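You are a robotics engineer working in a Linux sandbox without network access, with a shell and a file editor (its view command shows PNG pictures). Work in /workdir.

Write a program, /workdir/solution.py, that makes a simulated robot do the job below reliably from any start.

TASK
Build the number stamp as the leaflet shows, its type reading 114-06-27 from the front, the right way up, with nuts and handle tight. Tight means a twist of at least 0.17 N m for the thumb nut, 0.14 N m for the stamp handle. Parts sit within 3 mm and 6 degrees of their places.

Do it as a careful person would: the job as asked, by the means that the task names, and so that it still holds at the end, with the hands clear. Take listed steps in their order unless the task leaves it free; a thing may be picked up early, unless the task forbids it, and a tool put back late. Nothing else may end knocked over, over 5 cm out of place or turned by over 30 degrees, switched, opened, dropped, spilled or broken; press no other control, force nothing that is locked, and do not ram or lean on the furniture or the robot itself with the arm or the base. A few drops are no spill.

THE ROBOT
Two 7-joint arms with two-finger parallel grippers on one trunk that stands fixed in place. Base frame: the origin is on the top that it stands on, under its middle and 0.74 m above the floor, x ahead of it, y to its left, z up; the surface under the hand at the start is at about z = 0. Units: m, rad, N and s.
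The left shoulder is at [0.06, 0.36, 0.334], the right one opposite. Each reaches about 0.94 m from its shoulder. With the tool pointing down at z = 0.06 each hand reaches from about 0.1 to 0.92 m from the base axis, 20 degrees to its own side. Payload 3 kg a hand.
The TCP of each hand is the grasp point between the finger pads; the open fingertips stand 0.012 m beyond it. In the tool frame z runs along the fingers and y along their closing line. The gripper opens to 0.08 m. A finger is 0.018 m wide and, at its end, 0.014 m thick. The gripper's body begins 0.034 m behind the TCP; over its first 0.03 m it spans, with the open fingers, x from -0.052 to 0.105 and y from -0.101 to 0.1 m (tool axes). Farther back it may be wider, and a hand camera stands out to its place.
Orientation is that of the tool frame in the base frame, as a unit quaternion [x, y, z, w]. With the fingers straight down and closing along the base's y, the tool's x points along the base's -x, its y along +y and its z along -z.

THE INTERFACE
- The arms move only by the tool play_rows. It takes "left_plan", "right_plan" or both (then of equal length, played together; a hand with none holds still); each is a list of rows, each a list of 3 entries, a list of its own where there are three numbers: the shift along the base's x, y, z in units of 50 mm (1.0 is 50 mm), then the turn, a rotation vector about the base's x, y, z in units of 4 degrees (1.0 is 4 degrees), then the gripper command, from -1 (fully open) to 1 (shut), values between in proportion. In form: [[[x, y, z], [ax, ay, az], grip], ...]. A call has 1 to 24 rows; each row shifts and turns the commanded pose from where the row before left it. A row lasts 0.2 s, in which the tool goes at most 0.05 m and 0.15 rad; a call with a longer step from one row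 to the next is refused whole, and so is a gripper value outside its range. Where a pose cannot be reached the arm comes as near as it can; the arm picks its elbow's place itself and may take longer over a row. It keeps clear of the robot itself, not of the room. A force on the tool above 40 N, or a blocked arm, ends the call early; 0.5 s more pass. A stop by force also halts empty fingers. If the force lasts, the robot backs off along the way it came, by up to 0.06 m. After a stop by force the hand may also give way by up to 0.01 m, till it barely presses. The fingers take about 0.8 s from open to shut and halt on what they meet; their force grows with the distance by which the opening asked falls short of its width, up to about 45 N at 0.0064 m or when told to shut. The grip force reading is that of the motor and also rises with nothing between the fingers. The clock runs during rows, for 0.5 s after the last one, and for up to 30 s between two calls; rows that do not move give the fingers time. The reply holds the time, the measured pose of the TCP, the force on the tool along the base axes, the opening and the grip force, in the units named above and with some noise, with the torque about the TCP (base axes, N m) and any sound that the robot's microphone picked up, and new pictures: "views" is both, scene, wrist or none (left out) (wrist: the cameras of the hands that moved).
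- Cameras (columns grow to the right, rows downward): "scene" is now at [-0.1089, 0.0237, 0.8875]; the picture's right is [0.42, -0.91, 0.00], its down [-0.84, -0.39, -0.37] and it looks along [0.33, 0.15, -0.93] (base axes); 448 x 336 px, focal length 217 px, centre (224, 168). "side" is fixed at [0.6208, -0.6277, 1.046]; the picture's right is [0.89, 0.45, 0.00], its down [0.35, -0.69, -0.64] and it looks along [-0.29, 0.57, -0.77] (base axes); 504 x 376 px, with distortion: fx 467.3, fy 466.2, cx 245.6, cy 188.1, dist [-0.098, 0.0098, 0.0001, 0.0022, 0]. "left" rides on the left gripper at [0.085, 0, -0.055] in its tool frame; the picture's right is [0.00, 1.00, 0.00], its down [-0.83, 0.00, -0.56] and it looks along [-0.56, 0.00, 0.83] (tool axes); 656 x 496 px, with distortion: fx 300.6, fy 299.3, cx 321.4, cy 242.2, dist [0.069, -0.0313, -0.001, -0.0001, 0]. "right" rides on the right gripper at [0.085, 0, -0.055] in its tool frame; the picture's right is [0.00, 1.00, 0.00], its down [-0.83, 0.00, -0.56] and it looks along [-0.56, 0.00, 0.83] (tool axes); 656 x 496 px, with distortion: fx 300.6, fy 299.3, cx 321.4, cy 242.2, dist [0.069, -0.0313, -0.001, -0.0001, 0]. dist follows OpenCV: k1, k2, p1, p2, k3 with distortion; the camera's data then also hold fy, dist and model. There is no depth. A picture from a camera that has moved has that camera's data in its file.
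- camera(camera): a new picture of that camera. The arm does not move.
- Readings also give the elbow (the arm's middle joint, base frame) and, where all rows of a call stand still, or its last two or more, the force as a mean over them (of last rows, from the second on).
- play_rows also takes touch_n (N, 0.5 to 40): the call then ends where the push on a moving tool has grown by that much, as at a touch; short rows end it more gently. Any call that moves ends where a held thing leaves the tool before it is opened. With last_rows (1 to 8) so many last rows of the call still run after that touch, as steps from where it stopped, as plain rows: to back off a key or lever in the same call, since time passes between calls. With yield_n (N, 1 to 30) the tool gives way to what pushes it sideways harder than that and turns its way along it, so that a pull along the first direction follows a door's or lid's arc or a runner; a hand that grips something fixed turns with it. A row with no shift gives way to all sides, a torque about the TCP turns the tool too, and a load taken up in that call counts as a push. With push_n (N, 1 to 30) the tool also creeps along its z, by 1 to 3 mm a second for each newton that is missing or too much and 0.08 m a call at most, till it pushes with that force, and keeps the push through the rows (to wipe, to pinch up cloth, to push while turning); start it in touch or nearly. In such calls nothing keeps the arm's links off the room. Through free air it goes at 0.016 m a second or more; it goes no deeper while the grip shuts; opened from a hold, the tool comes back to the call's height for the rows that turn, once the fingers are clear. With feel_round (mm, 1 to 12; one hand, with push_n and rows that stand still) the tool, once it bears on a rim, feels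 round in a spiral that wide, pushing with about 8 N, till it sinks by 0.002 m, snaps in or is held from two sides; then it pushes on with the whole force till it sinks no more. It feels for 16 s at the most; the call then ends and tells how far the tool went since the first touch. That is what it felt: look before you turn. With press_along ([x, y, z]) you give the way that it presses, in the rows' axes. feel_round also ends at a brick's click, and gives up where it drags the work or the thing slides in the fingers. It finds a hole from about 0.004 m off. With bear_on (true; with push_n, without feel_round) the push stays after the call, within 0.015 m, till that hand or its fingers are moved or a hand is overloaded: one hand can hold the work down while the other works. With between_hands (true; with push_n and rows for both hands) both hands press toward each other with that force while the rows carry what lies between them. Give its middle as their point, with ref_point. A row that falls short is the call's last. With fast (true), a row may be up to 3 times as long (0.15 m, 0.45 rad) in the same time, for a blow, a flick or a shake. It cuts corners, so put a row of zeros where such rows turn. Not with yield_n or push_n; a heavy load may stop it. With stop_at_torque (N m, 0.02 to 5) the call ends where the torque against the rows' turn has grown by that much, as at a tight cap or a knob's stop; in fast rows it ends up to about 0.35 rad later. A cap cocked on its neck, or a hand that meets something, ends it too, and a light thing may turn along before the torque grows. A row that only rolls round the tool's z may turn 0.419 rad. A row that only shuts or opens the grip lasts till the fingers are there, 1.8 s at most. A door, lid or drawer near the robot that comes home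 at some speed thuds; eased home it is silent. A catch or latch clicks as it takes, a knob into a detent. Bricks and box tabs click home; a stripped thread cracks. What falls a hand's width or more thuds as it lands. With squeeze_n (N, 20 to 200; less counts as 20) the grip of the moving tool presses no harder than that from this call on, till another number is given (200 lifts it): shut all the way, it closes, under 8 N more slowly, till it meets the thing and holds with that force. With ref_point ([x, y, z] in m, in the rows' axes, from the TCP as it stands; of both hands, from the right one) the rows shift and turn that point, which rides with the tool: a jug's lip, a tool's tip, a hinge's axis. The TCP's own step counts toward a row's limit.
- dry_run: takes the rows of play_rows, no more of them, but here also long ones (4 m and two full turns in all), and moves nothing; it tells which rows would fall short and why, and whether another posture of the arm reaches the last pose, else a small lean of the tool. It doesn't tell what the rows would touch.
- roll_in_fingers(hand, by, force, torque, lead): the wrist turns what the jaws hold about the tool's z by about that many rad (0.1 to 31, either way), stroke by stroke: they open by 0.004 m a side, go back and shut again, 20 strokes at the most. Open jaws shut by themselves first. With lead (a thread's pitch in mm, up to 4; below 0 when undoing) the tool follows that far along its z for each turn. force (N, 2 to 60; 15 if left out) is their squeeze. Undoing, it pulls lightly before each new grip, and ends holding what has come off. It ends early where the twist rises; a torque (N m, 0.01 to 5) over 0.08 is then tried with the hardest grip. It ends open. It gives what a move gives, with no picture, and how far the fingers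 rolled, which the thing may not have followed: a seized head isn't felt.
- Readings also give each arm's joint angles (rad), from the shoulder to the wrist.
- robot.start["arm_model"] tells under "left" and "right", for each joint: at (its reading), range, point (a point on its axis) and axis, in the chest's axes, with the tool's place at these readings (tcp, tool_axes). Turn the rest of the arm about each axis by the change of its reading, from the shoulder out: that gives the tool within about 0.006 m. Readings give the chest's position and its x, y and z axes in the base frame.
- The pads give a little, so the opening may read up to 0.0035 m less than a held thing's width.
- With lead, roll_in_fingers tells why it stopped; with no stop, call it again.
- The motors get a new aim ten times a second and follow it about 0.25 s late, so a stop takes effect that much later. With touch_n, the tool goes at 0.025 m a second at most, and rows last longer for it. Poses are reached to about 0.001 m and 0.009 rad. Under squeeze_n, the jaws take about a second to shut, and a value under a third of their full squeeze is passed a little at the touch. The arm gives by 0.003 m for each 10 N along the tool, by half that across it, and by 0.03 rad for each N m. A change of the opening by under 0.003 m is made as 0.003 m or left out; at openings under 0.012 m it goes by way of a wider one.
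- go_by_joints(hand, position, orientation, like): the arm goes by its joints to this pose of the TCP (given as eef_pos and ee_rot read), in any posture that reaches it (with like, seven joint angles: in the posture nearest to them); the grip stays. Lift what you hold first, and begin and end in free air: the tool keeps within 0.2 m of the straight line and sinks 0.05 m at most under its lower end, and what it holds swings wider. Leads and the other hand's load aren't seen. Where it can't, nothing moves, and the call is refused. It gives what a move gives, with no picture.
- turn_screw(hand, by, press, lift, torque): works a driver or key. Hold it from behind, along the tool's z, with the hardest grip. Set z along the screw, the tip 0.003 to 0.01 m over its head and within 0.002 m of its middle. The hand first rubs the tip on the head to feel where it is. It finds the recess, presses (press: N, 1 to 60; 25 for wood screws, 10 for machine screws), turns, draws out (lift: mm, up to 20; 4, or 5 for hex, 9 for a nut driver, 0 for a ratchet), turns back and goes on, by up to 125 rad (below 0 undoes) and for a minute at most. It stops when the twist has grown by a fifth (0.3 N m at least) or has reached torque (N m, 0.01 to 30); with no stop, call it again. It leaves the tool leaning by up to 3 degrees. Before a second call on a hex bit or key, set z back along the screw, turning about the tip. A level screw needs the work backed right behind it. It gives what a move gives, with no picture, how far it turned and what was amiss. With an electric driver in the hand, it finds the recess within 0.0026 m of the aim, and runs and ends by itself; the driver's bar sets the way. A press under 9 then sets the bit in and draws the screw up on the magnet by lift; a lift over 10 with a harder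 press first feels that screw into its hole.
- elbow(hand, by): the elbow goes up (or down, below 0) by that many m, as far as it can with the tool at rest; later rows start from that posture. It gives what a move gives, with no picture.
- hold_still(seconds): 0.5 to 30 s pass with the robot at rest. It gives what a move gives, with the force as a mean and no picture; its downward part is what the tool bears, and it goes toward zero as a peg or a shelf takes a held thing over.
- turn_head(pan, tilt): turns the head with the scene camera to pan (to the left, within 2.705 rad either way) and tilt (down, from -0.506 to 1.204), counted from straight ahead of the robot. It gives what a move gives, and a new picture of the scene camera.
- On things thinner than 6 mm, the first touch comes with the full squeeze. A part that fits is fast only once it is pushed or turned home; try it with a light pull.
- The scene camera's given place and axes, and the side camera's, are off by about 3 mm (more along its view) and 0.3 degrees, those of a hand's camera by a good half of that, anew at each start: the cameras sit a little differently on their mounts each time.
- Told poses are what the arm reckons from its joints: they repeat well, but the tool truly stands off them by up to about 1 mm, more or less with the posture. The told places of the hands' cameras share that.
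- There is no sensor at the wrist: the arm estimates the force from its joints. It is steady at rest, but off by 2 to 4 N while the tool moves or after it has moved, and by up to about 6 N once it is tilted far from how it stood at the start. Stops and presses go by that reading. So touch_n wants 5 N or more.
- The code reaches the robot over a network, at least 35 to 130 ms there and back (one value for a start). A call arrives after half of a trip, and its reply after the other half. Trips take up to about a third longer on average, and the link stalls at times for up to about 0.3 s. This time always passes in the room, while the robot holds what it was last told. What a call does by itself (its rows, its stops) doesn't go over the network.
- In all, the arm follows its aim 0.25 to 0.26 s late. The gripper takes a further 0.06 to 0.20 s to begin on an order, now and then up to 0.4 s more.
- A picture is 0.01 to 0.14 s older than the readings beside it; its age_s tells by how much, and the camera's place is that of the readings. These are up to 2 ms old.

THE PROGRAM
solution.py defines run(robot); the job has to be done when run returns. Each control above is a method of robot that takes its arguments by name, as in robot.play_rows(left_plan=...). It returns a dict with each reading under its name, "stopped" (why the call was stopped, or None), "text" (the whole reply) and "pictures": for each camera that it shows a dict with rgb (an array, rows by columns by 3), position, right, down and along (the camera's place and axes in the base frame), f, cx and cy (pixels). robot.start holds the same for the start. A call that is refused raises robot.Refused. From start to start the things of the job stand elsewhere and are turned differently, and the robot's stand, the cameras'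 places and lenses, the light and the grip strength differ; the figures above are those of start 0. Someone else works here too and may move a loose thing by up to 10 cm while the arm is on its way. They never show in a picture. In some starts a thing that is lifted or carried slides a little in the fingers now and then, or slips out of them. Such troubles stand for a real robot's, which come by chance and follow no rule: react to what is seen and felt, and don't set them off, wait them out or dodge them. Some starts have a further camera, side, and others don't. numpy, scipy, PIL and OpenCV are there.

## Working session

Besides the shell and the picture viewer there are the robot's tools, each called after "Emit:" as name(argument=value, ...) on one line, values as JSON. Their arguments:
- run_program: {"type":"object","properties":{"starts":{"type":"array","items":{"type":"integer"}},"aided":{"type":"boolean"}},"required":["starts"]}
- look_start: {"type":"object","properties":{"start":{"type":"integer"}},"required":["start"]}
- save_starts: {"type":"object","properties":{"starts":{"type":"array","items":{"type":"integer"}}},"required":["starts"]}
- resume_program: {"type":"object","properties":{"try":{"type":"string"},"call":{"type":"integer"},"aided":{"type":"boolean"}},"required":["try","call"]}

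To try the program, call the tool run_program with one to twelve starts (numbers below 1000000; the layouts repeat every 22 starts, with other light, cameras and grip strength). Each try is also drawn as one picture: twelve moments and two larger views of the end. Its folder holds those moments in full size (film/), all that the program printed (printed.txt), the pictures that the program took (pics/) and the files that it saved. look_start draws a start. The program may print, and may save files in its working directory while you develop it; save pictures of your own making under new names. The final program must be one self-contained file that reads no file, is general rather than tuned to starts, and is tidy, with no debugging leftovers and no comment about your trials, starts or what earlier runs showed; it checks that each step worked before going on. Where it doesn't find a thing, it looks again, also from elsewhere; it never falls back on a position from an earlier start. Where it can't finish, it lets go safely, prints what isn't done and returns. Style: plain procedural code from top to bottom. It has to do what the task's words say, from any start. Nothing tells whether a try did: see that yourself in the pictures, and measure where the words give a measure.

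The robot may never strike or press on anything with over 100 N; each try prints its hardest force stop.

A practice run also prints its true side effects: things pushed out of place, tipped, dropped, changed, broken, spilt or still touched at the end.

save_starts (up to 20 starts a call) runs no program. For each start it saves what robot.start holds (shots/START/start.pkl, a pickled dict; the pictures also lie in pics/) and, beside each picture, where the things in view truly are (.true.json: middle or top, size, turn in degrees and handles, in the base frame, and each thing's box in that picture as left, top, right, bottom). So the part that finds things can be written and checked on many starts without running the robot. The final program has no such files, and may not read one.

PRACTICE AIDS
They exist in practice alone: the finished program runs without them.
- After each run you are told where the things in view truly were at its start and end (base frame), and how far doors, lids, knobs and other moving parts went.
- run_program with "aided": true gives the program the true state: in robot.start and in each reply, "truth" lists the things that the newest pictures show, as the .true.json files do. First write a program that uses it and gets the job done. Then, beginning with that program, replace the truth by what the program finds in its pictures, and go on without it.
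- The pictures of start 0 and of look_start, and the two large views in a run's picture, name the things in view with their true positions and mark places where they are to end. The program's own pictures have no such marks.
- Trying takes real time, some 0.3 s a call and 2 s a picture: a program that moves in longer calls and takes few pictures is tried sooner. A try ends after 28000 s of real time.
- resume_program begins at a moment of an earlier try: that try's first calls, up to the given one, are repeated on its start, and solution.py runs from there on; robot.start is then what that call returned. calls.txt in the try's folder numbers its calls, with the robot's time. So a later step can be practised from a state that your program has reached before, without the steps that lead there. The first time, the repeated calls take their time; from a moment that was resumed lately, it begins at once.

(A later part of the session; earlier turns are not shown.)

```bash
cd /workdir/dev; cat p8_hand.py
```

```text
# ---------------------------------------------------------------- handling parts

def shows(name, view, T, met):
    """Whether a view bears out that a part is at a fitted pose: by its edges, and by its label or colour."""
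    if is_fallen(name, T) or name == "cover":
        return met > 0.45
    if kind(name) == "type":
        return met > 0.5 and read_label([view], T)[1] > 0.55
    z, _, _, (x0, x1, y0, y1) = LOOKS[kind(name)][:4]
    x, y = np.meshgrid(np.linspace(x0, x1, 12), np.linspace(y0, y1, 6))
    colour = likeness([view], carry(T, np.stack([x, y, 0 * x + z], 2)), name).mean()
    trace("colour", name, float(colour))
    return met > (0.45 if colour > 0.08 else 0.62)


def shift_to_fit(name, view, T, reach):
    """Fits a part that may have been shifted by up to reach and turned a little, but not lifted or tipped."""
    turn = 0 if kind(name) in SCREWED and not is_fallen(name, T) else 0.006 * reach
    return fit(name, [view], T, (reach, reach, 0, 0, 0, turn), (3, 3, 0, 0, 0, turn))


def sight(name, hand):
    """Looks at a part that is thought to be at its known place. Tells whether it is."""
    view = look(hand)
    T, met = shift_to_fit(name, view, state["places"][name], 7)
    if name == "frame":
        slots_along = [shift_to_fit(name, view, T @ place(PITCH * k), 2) for k in (0, -1, 1)]
        T, met = max(slots_along, key=lambda found: found[1] + 0.3 * tab_shows([view], found[0]))
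    if not shows(name, view, T, met):
        trace("not sighted", name, float(met), view["n"])
        state["misses"].append(middle_of(name, T))
        lose(name)
        return False
    if kind(name) == "type" and not is_fallen(name, T):
        sign, _, T = read_label([view], T)
        if sign != state["signs"][name] and name in state["taken"]:
            lose(name)
            name = f"type {len(POCKETS) + len(state['signs'])}"
            state["taken"].add(name)
        state["signs"][name] = sign
    note(name, T)
    return True


def refit_held(hand, view, upright=True):
    """Corrects where the held part sits in the fingers. One that was taken upright is also tried as sunk or swung."""
    name, in_hand = state["held"][hand]
    tool, long = view["tool"], name in LONG
    pads = place(*tool[:3, 3], np.arctan2(-tool[0, 1], tool[1, 1]))
    turn, sway = 0.01 * (kind(name) not in SCREWED), 0.03 * (name == "handle")
    T, met = fit(name, [view], tool @ in_hand, (0,) * 6, (0.3 * long, 1, 1, turn, turn, turn), pads)
    if upright and met < 0.7:
        slid, slid_met = fit(name, [view], tool @ in_hand, (6 * long, 0, 7, 4 * sway, 0.2, 0), (2 * long, 1, 2, 0.01 + sway, 0.05, turn), pads)
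        slid_met > met + 0.1 and trace("slid?", float(met), float(slid_met), (inv(tool) @ slid)[:3, 3] - in_hand[:3, 3], np.degrees(lean_of(slid)))
        if slid_met > met + 0.2:
            T = slid
    state["held"][hand], view["held"][name] = (name, inv(tool) @ T), T
    held_truth(hand, view, met)


def come_over(hand, way):
    """Takes the arm to the handiest of the postures from which it can come down in a way that was planned."""
    return travel(hand, way["Q"][np.argmin(way["costs"] + detour(way["Q"], joints(hand)))])


def let_go(hand, jaws):
    name, in_hand = state["held"].pop(hand)
    note(name, tool_pose(hand) @ in_hand)
    set_jaws(hand, jaws)
    rise(hand)


def take(name, plan):
    """Grips a part as planned. Tells whether it is in the hand, or None where the plan is not to blame."""
    hand, G, planned, sign = plan["hand"], plan["G"], state["places"][name], state["signs"].get(name)
    set_jaws(hand, plan["take"]["jaws"])
    if not travel(hand, plan["q"]):
        return False
    if not sight(name, hand):
        return False
    if name not in state["places"] or state["signs"].get(name) != sign:
        return None
    T = state["places"][name]
    shift, turn = difference(planned, T)
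    if norm(shift) > 8 or norm(turn) > 0.15:
        return None
    if not in_reach(hand, rows_to(hand, as_gripped(name, T, plan["width"]) @ G, 8)):
        trace("out of reach")
        return False
    glide(hand, place(*18 * plan["take"]["out"]) @ as_gripped(name, T, plan["width"]) @ G, 8)
    closer, met = shift_to_fit(name, look(hand), T, 2)
    T = as_gripped(name, closer if met > 0.45 else T, plan["width"])
    if glide(hand, place(*3 * plan["take"]["out"]) @ T @ G, 8, touch_n=8):
        glide(hand, T @ G, 2, touch_n=6)
    shift, turn = difference(T @ G, tool_pose(hand))
    trace("at grasp", shift, np.degrees(turn))
    if norm(shift) > 3.5 or norm(turn) > 0.06:
        return False
    set_jaws(hand, 0)
    stand(hand, 3)
    if abs(opening(hand) - plan["width"]) > 3.5:
        trace("bad grip", opening(hand))
        set_jaws(hand, plan["take"]["jaws"])
        state["misses"].append(middle_of(name, T))
        lose(name)
        return False
    turn = 0 if kind(name) in SCREWED else 0.02
    T, _ = fit(name, [look(hand)], T, (0,) * 6, (1.5, 1.5, 0, 0, 0, turn))
    in_hand = inv(tool_pose(hand)) @ T
    state["held"][hand] = name, in_hand
    state["taken"].add(name)
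    del state["places"][name]
    return True


def refit_host(host, view):
    T, met = fit(host, [view], state["places"][host], (3, 3, 0, 0, 0, 0.01), (2, 2, 0.3 * (host == "frame"), 0, 0, 0.01))
    if met > 0.4:
        state["places"][host] = T
        state["places"].update({name: T @ seat for name, seat in state["built"].items()})
    return met > 0.4


def line_up(hand, host, seat, height):
    """Looks at the held part and its host and moves it to a height over its seat. Gives the tool's pose at the seat, or None."""
    view = look(hand)
    refit_held(hand, view)
    name, in_hand = state["held"][hand]
    if name != "frame":
        refit_host(host, view)
    aim = state["places"][host] @ seat @ inv(in_hand)
    if kind(name) in SCREWED and lean_of(view["held"][name]) > 0.06:
        return None
    return aim if in_reach(hand, rows_to(hand, aim, 6)) and glide(hand, raised(aim, height), 6) else None


def sink(hand, aim, entry):
    """Lowers the tool to a pose from the height at which its load enters. Tells whether it got there; else it goes back up."""
    if entry < 5 or glide(hand, raised(aim, 3), 2, touch_n=7):
        glide(hand, raised(aim, -2.5 if entry < 5 else -5), 1, touch_n=7)
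    tell("down", hand); trace("err", difference(aim, tool_pose(hand))[0], np.degrees(difference(aim, tool_pose(hand))[1]))
    short = tool_pose(hand)[2, 3] - aim[2, 3]
    if short > 2.5:
        glide(hand, raised(tool_pose(hand), entry + 2 - short), 4)
    return short <= 2.5


def insert(hand, host, seat, entry):
    """Puts the held part onto a seat, given in its host's axes. Where it catches on a rim, it is tried a little to each side."""
    offsets = sorted(itertools.product(range(-2, 3), repeat=2), key=lambda offset: np.hypot(offset[0], 1.5 * offset[1]))
    for count, twist in ((1, 0), (11, 0), (21, 0.005), (21, -0.005)):
        for height in (entry + 7, entry + 2):
            aim = line_up(hand, host, seat, height) if hand in state["held"] else None
            if aim is None:
                trace("can't line up")
                return False
        goal = state["places"][host] @ seat
        for x, y in offsets[:count]:
            probe = goal @ place(x, y, 0, twist) @ inv(goal) @ aim
            if x or y or twist:
                trace("probe", x, y, twist)
                glide(hand, raised(probe, entry + 2), 2)
            if sink(hand, probe, entry) or hand not in state["held"]:
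                return hand in state["held"]
    return False


def bring(plan, host, seat, entry):
    """Lifts the gripped part and takes it to its seat. Tells whether it is there, and still in the hand."""
    hand = plan["hand"]
    rise(hand)
    return hand in state["held"] and come_over(hand, plan["put"]) and insert(hand, host, seat, entry)


def set_down(hand, plan):
    """Puts the held part on the bench: where a relay was planned, else on any bare place that the hand can get to."""
    name, in_hand = state["held"][hand]
    fallen = is_fallen(name, plan["start"])
    attitude = plan["start"] if fallen else spin(2, yaw_of(tool_pose(hand) @ in_hand))
    goals = [laid(name, spot, spin(2, turn) @ attitude) for spot in free_spots(name) for turn in (0, 0.8, -0.8, 1.6, -1.6)]
    for goal in [plan["goal"]] * ("direct" not in plan) + goals:
        way = access(name, hand, goal, plan["G"], plan["width"], (0, 3, 6, 11, 16))
        if way["cost"] < np.inf and box_gap(goal @ shape(name)["solids"], obstacles()) > 5 and come_over(hand, way):
            refit_held(hand, look(hand), not fallen)
            aim = raised(goal, way["drop"]) @ inv(state["held"][hand][1])
            if in_reach(hand, rows_to(hand, aim, 8)):
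                if glide(hand, raised(aim, 14), 8):
                    glide(hand, raised(aim, -2), 2, touch_n=6)
                if hand in state["held"]:
                    let_go(hand, way["jaws"])
                    note(name, place(*state["places"][name][:2, 3], 0, yaw_of(goal)))
                    if fallen:
                        lose(name)
        if hand not in state["held"]:
            return
    abandon(hand)


def abandon(hand):
    """Lowers the held part where it is till it touches, and lets go of it."""
    name, T = state["held"][hand][0], tool_pose(hand)
    glide(hand, raised(T, -lowest(T @ tool_solids(hand))), 5, touch_n=6)
    if hand in state["held"]:
        let_go(hand, opening(hand) + 12)
        lose(name)


def drag(hand, plan):
    """Leads the held frame along the bench as planned."""
    offset = place(*difference(plan["path"][0] @ plan["G"], tool_pose(hand))[0])
    for goal in offset @ plan["path"][1:] @ plan["G"]:
        if not (hand in state["held"] and in_reach(hand, rows_to(hand, goal, 7)) and glide(hand, goal, 7)):
            break
    if hand in state["held"]:
        let_go(hand, plan["put"]["jaws"])
        if lean_of(plan["path"][0]) > 0.05:
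            lose("frame")


def hand_over(giver, plan):
    """Passes the overturned cover to the other hand, which lays it on the bench the right way up."""
    taker = OTHER[giver]
    rise(giver)
    if giver in state["held"]:
        refit_held(giver, look(giver), False)
    meeting = giver in state["held"] and plan_meeting(giver)
    if not meeting:
        return
    G, tools, ways = meeting
    set_jaws(taker, 50)
    for hand in (giver, taker):
        arrived = come_over(hand, ways[hand])
        state["parked"][hand] = None
        if not arrived:
            break
    if arrived and glide(giver, tools[giver], 15) and glide(taker, tools[taker], 8, touch_n=10):
        set_jaws(taker, 0)
        stand(taker, 3)
        if giver in state["held"] and abs(opening(taker) - plan["width"]) < 3.5:
            state["held"][taker] = state["held"].pop(giver)[0], inv(G)
    empty = giver if taker in state["held"] else taker
    set_jaws(empty, 50)
    glide(empty, tool_pose(empty) @ place(z=-120 * arrived), 15)
    state["parked"] = dict.fromkeys(OTHER, False)
    if taker in state["held"]:
        set_down(taker, {**plan, "G": G, "start": np.eye(4), "goal": raised(plan["goal"] @ OVERTURNED, -9)})


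def shove(name):
    """Presses shut fingers onto a part that can't be gripped where it lies, and slides it toward the open."""
    T, solids = state["places"][name], obstacles(name)
    shifts = np.array([[spin(2, way) @ place(gone) @ spin(2, -way) for gone in (0, 10, 25, 40, 55)] for way in np.radians(ROUND)])
    path = shifts[box_gap((shifts @ T)[:, :, None] @ shape(name)["screens"], solids).sum(1).argmax()]
    middle = middle_of(name, T)
    top = middle + [0, 0, 50 - 50 * entries(middle[None] + [0, 0, 50], middle * [1, 1, 0], T @ shape(name)["screens"]).min()]
    for hand, yaw in itertools.product(sorted(OTHER, key=lambda h: top[1] * MIRROR[h]), np.radians(range(0, 360, 30))):
        tool = place(*top, yaw) @ DOWN @ place(z=-FINGERTIP)
        Q, costs = postures_along(hand, [raised(tool, 70), tool, path[-1] @ tool], solids)
        if len(Q) and box_gap((path @ tool)[:, None] @ np.concatenate([BODY, finger_boxes(0)]), solids).min() > 0.5:
            set_jaws(hand, 0)
            if come_over(hand, {"Q": Q, "costs": costs}):
                glide(hand, raised(tool, 10), 10, touch_n=6)
                if not glide(hand, raised(tool, -6), 2, touch_n=6):
                    glide(hand, path[-1] @ tool_pose(hand), 4, push_n=7)
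                    tell("shoved", hand)
                rise(hand)
                return


def is_seated(name, hand, goal):
    """Looks whether a part sits at its goal, a type with its sign the right way up, and notes its pose."""
    view = look(hand)
    if kind(name) == "type":
        sign, match, T = read_label([view], goal, 3)
        seated = sign == state["signs"][name] and match > 0.55 and np.allclose(T, goal)
        trace("seated", name, seated, sign, float(match))
    else:
        T, met = fit(name, [view], goal, (2, 2, 0, 0, 0, 0), (2, 2, 2, 0.02, 0.02, 0.03))
        shift, turn = difference(goal, T)
        seated = shows(name, view, T, met) and np.abs(shift).max() < 2.4 and norm(turn) < 0.07
        trace("seated", name, seated, shift, np.degrees(turn), float(met))
    note(name, place(*T[:2, 3], goal[2, 3], yaw_of(T)))
    if not seated:
        lose(name)
    return seated


def plan_step(name, goals, barred, plumb):
    """A part's next move: straight to one of its goals where that is handy, else to a better place on the bench.

    A nut or handle that is on its stud may have taken the thread, so it is only gripped anew and never lifted.
    """
    T = state["places"][name]
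    if plumb and norm(middle_of(name, T) - middle_of(name, goals[0])) < 9 and lean_of(T) < 0.5:
        note(name, raised(goals[0], T[2, 3] - goals[0][2, 3]))
        plan = plan_move(name, state["places"][name], goals[:1], barred, plumb=True)
        return plan and {**plan, "direct": True, "on stud": True}
    if is_fallen(name, T) and name == "cover":
        return plan_move(name, T, [raised(spot @ OVERTURNED, 9) for spot in free_spots(name)], barred)
    if is_fallen(name, T):
        return plan_roll(T, barred) if name == "frame" else plan_tipping(name, T, barred)
    plan = None if name == "cover" and abs(T[2, 1]) > 0.05 else plan_move(name, T, goals, barred, 5.5, plumb=plumb)
    if plan:
        return {**plan, "direct": True}
    plans = [plan_relay(name, T, goals, barred, plumb)]
    if name == "frame" and not (plans[0] and plans[0]["cost"] < 4):
        plans.append(plan_drag(T, goals, barred))
    return min(filter(None, plans), key=lambda plan: plan["cost"], default=None)


def deliver(name, host, seats, entry, finish, plumb=False):
    """Brings a part to one of its seats on a host, by way of the bench where need be, and finishes it there."""
    barred, sign, stuck = [], state["signs"].get(name), 0
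    for _ in range(24):
        if name not in state["places"] and not locate(name) or state["signs"].get(name) != sign:
            return False
        plan = plan_step(name, [state["places"][host] @ seat for seat in seats], barred, plumb)
        T = state["places"][name]
        if not plan:
            trace("no plan", name, T[:3].ravel())
            stuck += 1
            if stuck == 6:
                return False
            if stuck > 1 and name in state["taken"] and middle_of(name, T)[2] < 30:
                shove(name)
            lose(name)
            barred.clear()
            continue
        hand, seat, direct = plan["hand"], inv(state["places"][host]) @ plan["goal"], "direct" in plan
        trace("=====", name, sign, "direct" if direct else "drag" if "path" in plan else "relay %.0f->%.0f" % (np.degrees(lean_of(T)), np.degrees(lean_of(plan["goal"]))), hand, plan["cost"], plan["G"][:3].ravel(), plan["take"]["jaws"], plan["put"]["jaws"], T[:3, 3])
        if direct and name in LONG and come_over(hand, plan["put"]):
            refit_host(host, look(hand))
        taken = take(name, plan)
        if taken is False:
            barred.append((hand, as_gripped(name, T, plan["width"]) @ plan["G"]))
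        elif taken and "path" in plan:
            drag(hand, plan)
        elif taken and name == "cover" and is_fallen(name, T):
            hand_over(hand, plan)
        elif taken and direct:
            fitted = "on stud" in plan or bring(plan, host, seat, entry)
            if fitted and finish(name, plan, state["places"][host] @ seat):
                if host == "frame":
                    state["built"][name] = seat
                    note(name, state["places"][host] @ seat)
                return True
            if hand in state["held"] or fitted and plumb:
                barred.append((hand, plan["goal"] @ plan["G"]))
        rise(hand)
        if hand in state["held"]:
            set_down(hand, plan)
    return False


def leave(name, plan, goal):
    let_go(plan["hand"], plan["put"]["jaws"])
    return is_seated(name, plan["hand"], goal)
```

```bash
cd /workdir/dev; cat p1_base.py p2_motion.py
```

```text
"""Builds the number stamp: frame into the jig, nine type, cover, two thumb nuts, handle.

Lengths are in mm and angles in rad. A pose is a 4 x 4 matrix; a box is the matrix that maps the
cube from -1 to 1 onto it. A part's x runs along its length and its -y points to its front.
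"""
import functools
import itertools

import cv2
import numpy as np
from numpy.linalg import inv, norm
from scipy.interpolate import CubicSpline
from scipy.sparse.csgraph import dijkstra
from scipy.spatial.transform import Rotation

state = {}


# ---------------------------------------------------------------- geometry

def spin(axis, angles):
    c, s = np.cos(angles), np.sin(angles)
    i, j = (axis + 1) % 3, (axis + 2) % 3
    M = np.zeros(np.shape(angles) + (4, 4)) + np.eye(4)
    M[..., i, i] = M[..., j, j] = c
    M[..., j, i], M[..., i, j] = s, -s
    return M


def place(x=0.0, y=0.0, z=0.0, yaw=0.0):
    T = spin(2, yaw)
    T[:3, 3] = x, y, z
    return T


def nudge(step):
    """The pose made of a shift and a rotation vector, or such poses for many steps."""
    T = spin(2, 0 * step[..., 0])
    T[..., :3, 3] = step[..., :3]
    T[..., :3, :3] = Rotation.from_rotvec(step[..., 3:].reshape(-1, 3)).as_matrix().reshape(T[..., :3, :3].shape)
    return T


def difference(start, goal):
    """The shift and the rotation vector, in base axes, that lead from one pose to another."""
    turn = Rotation.from_matrix(goal[:3, :3] @ start[:3, :3].T).as_rotvec()
    return goal[:3, 3] - start[:3, 3], turn


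def carry(T, points):
    return np.asarray(points, float) @ T[:3, :3].T + T[:3, 3]


def yaw_of(T):
    return np.arctan2(T[1, 0], T[0, 0])


def lean_of(T):
    return np.arccos(np.clip(T[2, 2], -1, 1))


def raised(T, height):
    return place(z=height) @ T


def boxes(*spans):
    """Boxes from spans given as x0, x1, y0, y1, z0, z1."""
    ends = np.array(spans, float).reshape(-1, 3, 2)
    M = np.zeros((len(ends), 4, 4)) + np.eye(4)
    M[:, :3, 3] = ends.mean(2)
    M[:, [0, 1, 2], [0, 1, 2]] = np.abs(np.diff(ends)[..., 0]) / 2
    return M


def corners(solids):
    cube = np.array(list(itertools.product((-1, 1), (-1, 1), (-1, 1), (1,))), float)
    return (cube @ np.swapaxes(solids, -1, -2))[..., :3]


def lowest(solids):
    return (solids[..., 2, 3] - np.abs(solids[..., 2, :3]).sum(-1)).min(-1)


def point_gap(points, solids):
    """Each point's distance from the nearest box."""
    gap = np.full(points.shape[:-1], np.inf)
    for solid in solids:
        half = norm(solid[:3, :3], axis=0)
        outside = np.maximum(np.abs((points - solid[:3, 3]) @ (solid[:3, :3] / half)) - half, 0)
        gap = np.minimum(gap, norm(outside, axis=-1))
    return gap


def box_gap(moving, solids, enough=30.0):
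    """For each set of moving boxes, its least separation from the fixed boxes, up to enough."""
    flat = moving.reshape(-1, 4, 4)
    gap = np.full(len(flat), enough)
    reach = norm(flat[:, :3, :3], axis=(1, 2))
    for solid in solids:
        near = point_gap(flat[:, :3, 3], [solid]) < reach + enough
        A = np.swapaxes(flat[near, :3, :3], 1, 2)
        B = np.broadcast_to(solid[:3, :3].T, A.shape)
        axes = np.concatenate([A, B, np.cross(A[:, :, None], B[:, None] + 1e-6).reshape(-1, 9, 3)], 1)
        axes = axes / (norm(axes, axis=2, keepdims=True) + 1e-12)
        apart = np.abs(axes @ (flat[near, :3, 3] - solid[:3, 3])[..., None])[..., 0]
        apart -= np.abs(axes @ np.swapaxes(np.concatenate([A, B], 1), 1, 2)).sum(2)
        gap[near] = np.minimum(gap[near], apart.max(1))
    return gap.reshape(moving.shape[:-2]).min(-1)


# ---------------------------------------------------------------- the arms

OTHER = {"left": "right", "right": "left"}
MIRROR = {"left": -1.0, "right": 1.0}
JOINT_MIN = np.array([-2.862, -1.728, -2.862, 0.105, -2.862, -0.576, -3.648])
JOINT_MAX = np.array([2.862, 1.728, 2.862, 3.037, 2.862, 3.124, 2.077])
PARKED = np.array([0.0, -0.9, 0.0, 1.9, 0.0, 1.7, -0.3])
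UPPER_ARM, ELBOW, FOREARM, WRIST, TOOL = 316.0, 82.5, 384.0, 88.0, 207.0
FINGERTIP = 12.0
DOWN = spin(1, np.pi)
BALLS = np.array([  # link, x, y, z, radius
    (0, 0, -75, 0, 56), (0, 0, -25, -40, 60), (0, 0, 0, -110, 60), (0, 0, 0, -170, 60),
    (1, 0, 30, 0, 56), (1, 0, 80, 0, 56), (1, 0, 20, 60, 60), (1, 0, 0, 120, 60), (1, 0, 0, 170, 60),
    (2, 0, 0, -80, 60), (2, 80, 45, 0, 62), (3, 0, -45, 0, 62), (3, -80, 0, 80, 60),
    (4, 0, 0, -220, 60), (4, 0, 50, -180, 45), (4, 0, 80, -130, 35), (4, 0, 90, -80, 35),
    (4, 0, 30, 0, 55), (4, 0, 82, 0, 50), (5, 0, -9, 0, 50), (5, -85, 0, -35, 47), (5, -85, 0, 5, 47),
    (6, 0, 0, -137, 47), (6, 0, 0, -75, 45), (6, 0, 65, -105, 36), (6, 0, -65, -105, 36),
    (6, 0, 75, -60, 30), (6, 0, -75, -60, 30), (6, 82, 0, -60, 30), (6, 0, 38, -10, 22), (6, 0, -38, -10, 22)])
LINK, RADIUS = BALLS[:, 0], BALLS[:, 4]
MAST = np.array([(0, 0, 35, 55), (0, 0, 95, 45), (-60, 0, 110, 35), (25, 0, 110, 32)]
                + [(20 - 0.21 * z, 0, z, 24) for z in range(150, 900, 40)])


def shoulder(hand):
    return np.array([60.0, -360.0 * MIRROR[hand], 334.0])


def link_poses(hand, Q):
    """The poses of the seven links for each row of joint angles; the last one is the tool's."""
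    Q = np.atleast_2d(Q)
    steps = [shoulder(hand), (0, 0, 0), (0, 0, UPPER_ARM), (ELBOW, 0, 0), (-ELBOW, 0, FOREARM), (0, 0, 0),
             (-WRIST, 0, TOOL)]
    T, chain = np.eye(4), []
    for k, step in enumerate(steps):
        T = T @ place(*step) @ (spin(1, Q[:, k]) if k % 2 else spin(2, MIRROR[hand] * Q[:, k]))
        chain.append(T)
    return np.stack(chain, 1)


def postures(hand, T):
    """All joint angles that put the tool at a pose, sampled over the last joint's range."""
    s = MIRROR[hand]
    q7 = np.linspace(JOINT_MIN[6], JOINT_MAX[6], 160)
    wrist = T @ spin(2, -s * q7) @ place(WRIST, 0, -TOOL)
    reach = np.einsum("nji,nj->ni", wrist[:, :3, :3], wrist[:, :3, 3] - shoulder(hand))
    upper, fore = np.hypot(UPPER_ARM, ELBOW), np.hypot(FOREARM, ELBOW)
    with np.errstate(invalid="ignore"):
        q4 = np.arccos(((reach ** 2).sum(1) - upper ** 2 - fore ** 2) / (2 * upper * fore))
        q4 += np.arctan2(ELBOW, UPPER_ARM) + np.arctan2(ELBOW, FOREARM)
        seen = spin(1, -q4)[:, :3, :3] @ [ELBOW, 0, UPPER_ARM] + [-ELBOW, 0, FOREARM]
        spread = np.arccos(seen[:, 2] / np.hypot(reach[:, 0], reach[:, 2]))
    found = []
    for bend, flip in itertools.product((1, -1), (1, -1)):
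        q6 = (bend * spread - np.arctan2(reach[:, 0], reach[:, 2]) + 1.5) % (2 * np.pi) - 1.5
        w = np.einsum("nij,nj->ni", spin(1, q6)[:, :3, :3], reach) * np.sign(seen[:, :1])
        q5 = np.arctan2(-w[:, 1], w[:, 0])
        R = wrist @ spin(1, -q6) @ spin(2, -q5) @ spin(1, -q4)
        q1 = np.arctan2(flip * R[:, 1, 2], flip * R[:, 0, 2])
        q2 = flip * np.arccos(np.clip(R[:, 2, 2], -1, 1))
        q3 = np.arctan2(flip * R[:, 2, 1], -flip * R[:, 2, 0])
        found.append(np.stack([s * q1, q2, s * q3, q4, s * q5, q6, q7], 1))
    Q = np.concatenate(found)
    return Q[np.all((Q > JOINT_MIN + 0.02) & (Q < JOINT_MAX - 0.02), axis=1)]


def ball_centres(links):
    own = links[:, LINK]
    return np.einsum("nkij,kj->nki", own[..., :3, :3], BALLS[:, 1:4]) + own[..., :3, 3]


def foot_balls(hand):
    x, y, _ = shoulder(hand)
    return np.array([(x, y, 50, 80), (x - 90, y, 50, 75)])


def arm_balls(hand, q):
    return np.vstack([np.c_[ball_centres(link_poses(hand, q))[0], RADIUS], foot_balls(hand)])


def ball_gap(centres, radii, others):
    gaps = norm(centres[:, :, None] - others[..., None, :, :3], axis=3) - radii[:, None] - others[..., None, :, 3]
    return gaps.min((1, 2))


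def arm_room(hand, Q, solids, other_q=PARKED):
    """By how much each posture exceeds the distances to keep from the robot, the bench and the boxes."""
    centres = ball_centres(link_poses(hand, Q))
    outer, inner, arm = LINK >= 4, LINK <= 1, (LINK >= 2) & (BALLS[:, 3] < -100) | (LINK >= 2) & (LINK <= 5)
    own = np.concatenate([centres[:, inner], np.broadcast_to(RADIUS[inner, None], (len(centres), inner.sum(), 1))], 2)
    return np.min([
        ball_gap(centres[:, ~inner], RADIUS[~inner], arm_balls(OTHER[hand], other_q)) - 42,
        ball_gap(centres[:, ~inner], RADIUS[~inner], MAST) - 20,
        ball_gap(centres[:, outer], RADIUS[outer], own) - 44,
        ball_gap(centres[:, outer], RADIUS[outer], foot_balls(hand)) - 15,
        (np.minimum(point_gap(centres[:, arm], solids), centres[:, arm, 2]) - RADIUS[arm]).min(1) - 15], axis=0)


def finger_boxes(opening, stroke=0.0, margin=0.0):
    """The room that the fingers take from an opening on to one that is wider by the stroke."""
    return boxes(*[(-width - margin, width + margin, s * opening / 2, s * ((opening + stroke) / 2 + thickness + margin), z0, z1)
                   for s in (1, -1)
                   for width, thickness, z0, z1 in ((9, 15, -7, FINGERTIP), (10.5, 22, -17, -7), (12, 28, -34, -17))])


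BODY = boxes((-26, 26, -102, 102, -130, -34), (-53, 45, -45, 45, -130, -43), (45, 107, -22, 22, -95, -46))


# ---------------------------------------------------------------- moving

ROLL_STEP = 0.4  # how far the tool rolls about its axis in a row
LOOSE_TOP = 50.0  # whatever lies on the bench is lower than this
ROOM = boxes((670, 900, -1200, 1200, -100, 1200), (-300, 900, 800, 1200, 0, 290), (-300, 900, -1200, -800, 0, 290))
UNSEEN_LEAFLET = boxes((360, 720, -700, 700, 0, 272))


def call(name, **arguments):
    """Calls the robot and keeps its reply. A part that has left the fingers is noted as missing there."""
    reading = state["reading"] = getattr(state["robot"], name)(**arguments)
    for hand, (part, in_hand) in list(state["held"].items()):
        if opening(hand) < 2 or "held thing" in (reading["stopped"] or ""):
            trace("LOST", part, opening(hand), tool_pose(hand)[:3, 3])
            state["missing"][part] = tool_pose(hand) @ in_hand
            del state["held"][hand]
    return reading


def tool_pose(hand):
    T = place(*1000 * np.array(state["reading"][hand + "_eef_pos"]))
    T[:3, :3] = Rotation.from_quat(state["reading"][hand + "_ee_rot"]).as_matrix()
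    return T


def joints(hand):
    return np.array(state["reading"][hand + "_joint angles"], float)


def opening(hand):
    return 1000 * state["reading"][hand + "_opening"]


def rows_to(hand, goal, pace):
    shift, turn = difference(tool_pose(hand), goal)
    count = int(max(1, np.ceil(norm(shift) / pace), np.ceil(norm(turn) / 0.12)))
    return [[list(shift / count / 50), list(np.degrees(turn) / count / 4), state["grip"][hand]]] * count


def glide(hand, goal, pace=20.0, **options):
    """Moves the tool straight to a pose, by pace mm a row. Tells whether nothing stopped it."""
    rows = rows_to(hand, goal, pace)
    for first in range(0, len(rows), 24):
        if call("play_rows", **{hand + "_plan": rows[first:first + 24]}, **options)["stopped"]:
            return False
    return True


def in_reach(hand, rows):
    return "fall short" not in state["robot"].dry_run(**{hand + "_plan": rows[:24]})["text"]


def stand(hand, count, **options):
    return call("play_rows", **{hand + "_plan": [[[0, 0, 0], [0, 0, 0], state["grip"][hand]]] * count}, **options)


def set_jaws(hand, width, **options):
    state["grip"][hand] = float(np.clip(1 - width / 40, -1, 1))
    stand(hand, 2, **options)


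def obstacles(*left_out):
    solids = [ROOM] if "leaflet" in state["places"] else [ROOM, UNSEEN_LEAFLET]
    solids += [T @ shape(name)["solids"] for name, T in state["places"].items() if name not in left_out]
    return np.concatenate(solids)


def tool_solids(hand):
    solids = [BODY, finger_boxes(opening(hand))]
    if hand in state["held"]:
        name, in_hand = state["held"][hand]
        solids.append(in_hand @ shape(name)["solids"])
    return np.concatenate(solids)


def roomy_postures(hand, T, solids):
    """The postures at a pose that keep their distances, and what each costs."""
    Q = postures(hand, T)
    elbow = link_poses(hand, Q)[:, 3]
    cramped = np.maximum(0.45 - np.minimum(Q - JOINT_MIN, JOINT_MAX - Q), 0)
    cost = (np.abs(elbow[:, 2, 1]) + 5 * (cramped ** 2).sum(1) + 0.1 * np.abs(Q[:, 2])
            + 0.5 * np.maximum(np.abs(Q[:, 4]) - 1.6, 0) + (650 - elbow[:, 2, 3]) / 400)
    order = np.argsort(cost)[:90:2]
    Q, cost = Q[order], cost[order]
    room = arm_room(hand, Q, solids) if len(Q) else cost
    return Q[room > -8], (cost + 0.03 * np.maximum(25 - room, 0) + 0.15 * np.maximum(6 - room, 0))[room > -8]


def postures_along(hand, poses, solids):
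    """The roomy postures at the first pose from which the arm can go on through the others, with their costs."""
    Q, cost = roomy_postures(hand, poses[0], solids)
    if len(Q) and len(poses) > 1:
        onward, onward_cost = postures_along(hand, poses[1:], solids)
        apart = np.abs(Q[:, None] - onward).max(2)
        cost = (cost + np.where(apart < 0.7, onward_cost + apart, np.inf).min(1, initial=np.inf)) / 2
    return Q[cost < np.inf], cost[cost < np.inf]


def stroke_rows(hand, Q, way, solids):
    """From each posture, by how many rows the tool can roll about its axis while all joints share the motion."""
    path = [np.atleast_2d(Q)]
    for _ in range(12):
        links = link_poses(hand, path[-1])
        axes = np.where(np.arange(7)[:, None] % 2, links[..., :3, 1], MIRROR[hand] * links[..., :3, 2])
        motions = np.concatenate([axes, np.cross(axes, links[:, 6:, :3, 3] - links[..., :3, 3]) / 1000], 2)
        path.append(path[-1] + way * ROLL_STEP * (links[:, 6:, :3, 2] @ np.linalg.pinv(motions)[:, :3])[:, 0])
    path = np.array(path)
    spare = np.minimum(path - JOINT_MIN, JOINT_MAX - path)
    room = arm_room(hand, path.reshape(-1, 7), solids).reshape(len(path), -1)
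    free = (spare > np.minimum([0.17] * 6 + [0.3], spare[0] - 0.002)).all(2) & (room > np.minimum(-8, room[0] - 1))
    return np.cumprod(free[1:], 0).sum(0)


def detour(Q, q):
    """What it costs to go from one posture to another."""
    return ((Q - q) ** 2) @ [0.06, 0.06, 0.06, 0.06, 0.1, 0.1, 0.01]


def clearances(hand, Q, solids):
    """For each posture, what is spare over the bench, beside the boxes, from the robot, for the arm and in a long part's tilt."""
    tools, carried = link_poses(hand, Q)[:, 6], tool_solids(hand)
    moving = tools[:, None] @ carried
    robot = np.vstack([MAST, arm_balls(OTHER[hand], joints(OTHER[hand])), arm_balls(hand, PARKED)[[2, 3, -2, -1]]])
    robot_seen = np.einsum("nij,kj->nki", inv(tools)[:, :3], np.c_[robot[:, :3], np.ones(len(robot))])
    name, in_hand = state["held"].get(hand, (None, np.eye(4)))
    return np.array([lowest(moving) - LOOSE_TOP - 8, box_gap(moving, solids) - 15,
                     (point_gap(robot_seen, carried) - robot[:, 3]).min(1) - 15,
                     arm_room(hand, Q, solids, joints(OTHER[hand])),
                     ((tools @ in_hand)[:, 2, 2] - 0.93) * 200 * (name in ("frame", "cover"))])


def leg_is_free(hand, q0, q1, solids):
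    """Whether the straight way through joint space keeps as clear of everything as its ends do."""
    Q = np.linspace(q0, q1, 4 + int(np.abs(q1 - q0).max() / 0.04))
    points = link_poses(hand, Q)[:, 6, :3, 3]
    if norm(points - np.linspace(points[0], points[-1], len(Q)), axis=1).max() > 170:
        return False
    if points[:, 2].min() < min(points[0, 2], points[-1, 2]) - 35:
        return False
    return all(room.min() >= min(0, room[0] - 3, room[-1] - 3) for room in clearances(hand, Q, solids))


def waypoints(hand, start, goal, solids):
    """Postures through which a route might lead: above its ends, in the open and scattered between."""
    found = [[swing, -0.3, 0, 2.25, 0, 1.19, start[6] + share * (goal[6] - start[6])]
             for swing, share in itertools.product((-0.5, 0.2, 0.8), (0, 0.5, 1))]
    for q in (start, goal):
        T = link_poses(hand, q)[0, 6]
        for shift in ((0, 0, 40), (0, 0, 100), (0, 0, 180), (60, 0, 60), (80, 0, 150), (-60, 0, 150)):
            Q = postures(hand, place(*shift) @ T)
            found += list(Q[np.argsort(norm(Q - q, axis=1))[:1]])
    T = link_poses(hand, start)[0, 6]
    shift, turn = difference(T, link_poses(hand, goal)[0, 6])
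    for share, way_round in itertools.product((0.25, 0.5, 0.75), (turn, turn - 2 * np.pi * turn / (norm(turn) + 1e-9))):
        Q = postures(hand, place(*T[:3, 3] + share * shift) @ nudge(np.r_[0, 0, 20, share * way_round]) @ place(*-T[:3, 3]) @ T)
        found += list(Q[np.argsort(norm(Q - start - share * (goal - start), axis=1))[:1]])
    chance = np.random.default_rng(0)
    scattered = start + chance.uniform(0, 1, (400, 1)) * (goal - start) + chance.normal(0, 0.3, (400, 7))
    scattered = np.clip(scattered, JOINT_MIN + 0.1, JOINT_MAX - 0.1)
    Q = np.vstack([found, scattered[link_poses(hand, scattered)[:, 6, 2, 3] > 130]])
    return Q[clearances(hand, Q, solids).min(0) > -4][:70]


def free_route(hand, goal, barred):
    """The shortest chain of free legs to a posture, leaving out the legs that are barred, or None."""
    start, solids = joints(hand), obstacles()
    if not barred and leg_is_free(hand, start, goal, solids):
        return [goal]
    nodes = np.vstack([start, goal, waypoints(hand, start, goal, solids)])
    heights = link_poses(hand, nodes)[:, 6, 2, 3] / 1000
    lengths = np.abs(nodes[:, None] - nodes).max(2) + 0.5 + heights + heights[:, None]
    for a, b in barred:
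        lengths[np.ix_(norm(nodes - a, axis=1) < 0.15, norm(nodes - b, axis=1) < 0.15)] = np.inf
    free = set()
    for _ in range(400):
        before, route = dijkstra(lengths, indices=0, return_predecessors=True)[1], [1]
        if before[1] < 0:
            break
        while route[0]:
            route.insert(0, before[route[0]])
        for leg in zip(route, route[1:]):
            if leg not in free and not leg_is_free(hand, *nodes[list(leg)], solids):
                lengths[leg] = np.inf
                break
            free.add(leg)
        else:
            return nodes[route[1:]]
    return None


def swing(hand, q, halvings=4):
    """Goes one leg by the joints. What the robot refuses is gone in halves, and a short rest by rows."""
    T = link_poses(hand, q)[0, 6]
    try:
        return not call("go_by_joints", hand=hand, position=list(T[:3, 3] / 1000), like=list(q),
                        orientation=list(Rotation.from_matrix(T[:3, :3]).as_quat()))["stopped"]
    except state["robot"].Refused:
        trace("refused", hand, joints(hand).round(2), q.round(2), tool_pose(hand)[:3, 3].round(), T[:3, 3].round())
        if np.abs(q - joints(hand)).max() > 0.5:
            return halvings > 0 and swing(hand, (joints(hand) + q) / 2, halvings - 1) and swing(hand, q, halvings - 1)
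    return in_reach(hand, rows_to(hand, T, 20)) and glide(hand, T) and np.abs(q - joints(hand)).max() < 0.5


def travel(hand, goal):
    """Takes the arm to these joint angles round all that is known. Tells whether it got there."""
    if goal is not PARKED and state["parked"][OTHER[hand]] is False:
        park(OTHER[hand])
    state["parked"][hand] = False
    barred = []
    for _ in range(3):
        route = free_route(hand, goal, barred)
        if route is None:
            trace("no route", hand, joints(hand).round(2), goal.round(2))
            return False
        for q in route:
            if not swing(hand, q):
                barred.append((joints(hand), q))
                break
        else:
            return True
        if state["reading"]["stopped"]:
            break
    return False


def go_to(hand, T):
    Q, cost = roomy_postures(hand, T, obstacles())
    if not len(Q) or box_gap(T @ tool_solids(hand), obstacles()) < 15:
        return False
    return travel(hand, Q[np.argmin(cost + detour(Q, joints(hand)) / 2)])


def rise(hand, height=LOOSE_TOP + 14):
    """Lifts the tool straight up till it and what it holds are above this height and clear of all else."""
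    T = tool_pose(hand)
    lifts = np.arange(0.0, 130, 5)
    moving = np.array([raised(T, lift) for lift in lifts])[:, None] @ tool_solids(hand)
    clear = (lowest(moving) >= height) & (box_gap(moving, obstacles()) >= 12)
    if not clear[0]:
        glide(hand, raised(T, lifts[clear.argmax()] if clear.any() else 80), 15.0)


def park(hand):
    rise(hand)
    state["parked"][hand] = travel(hand, PARKED)
```

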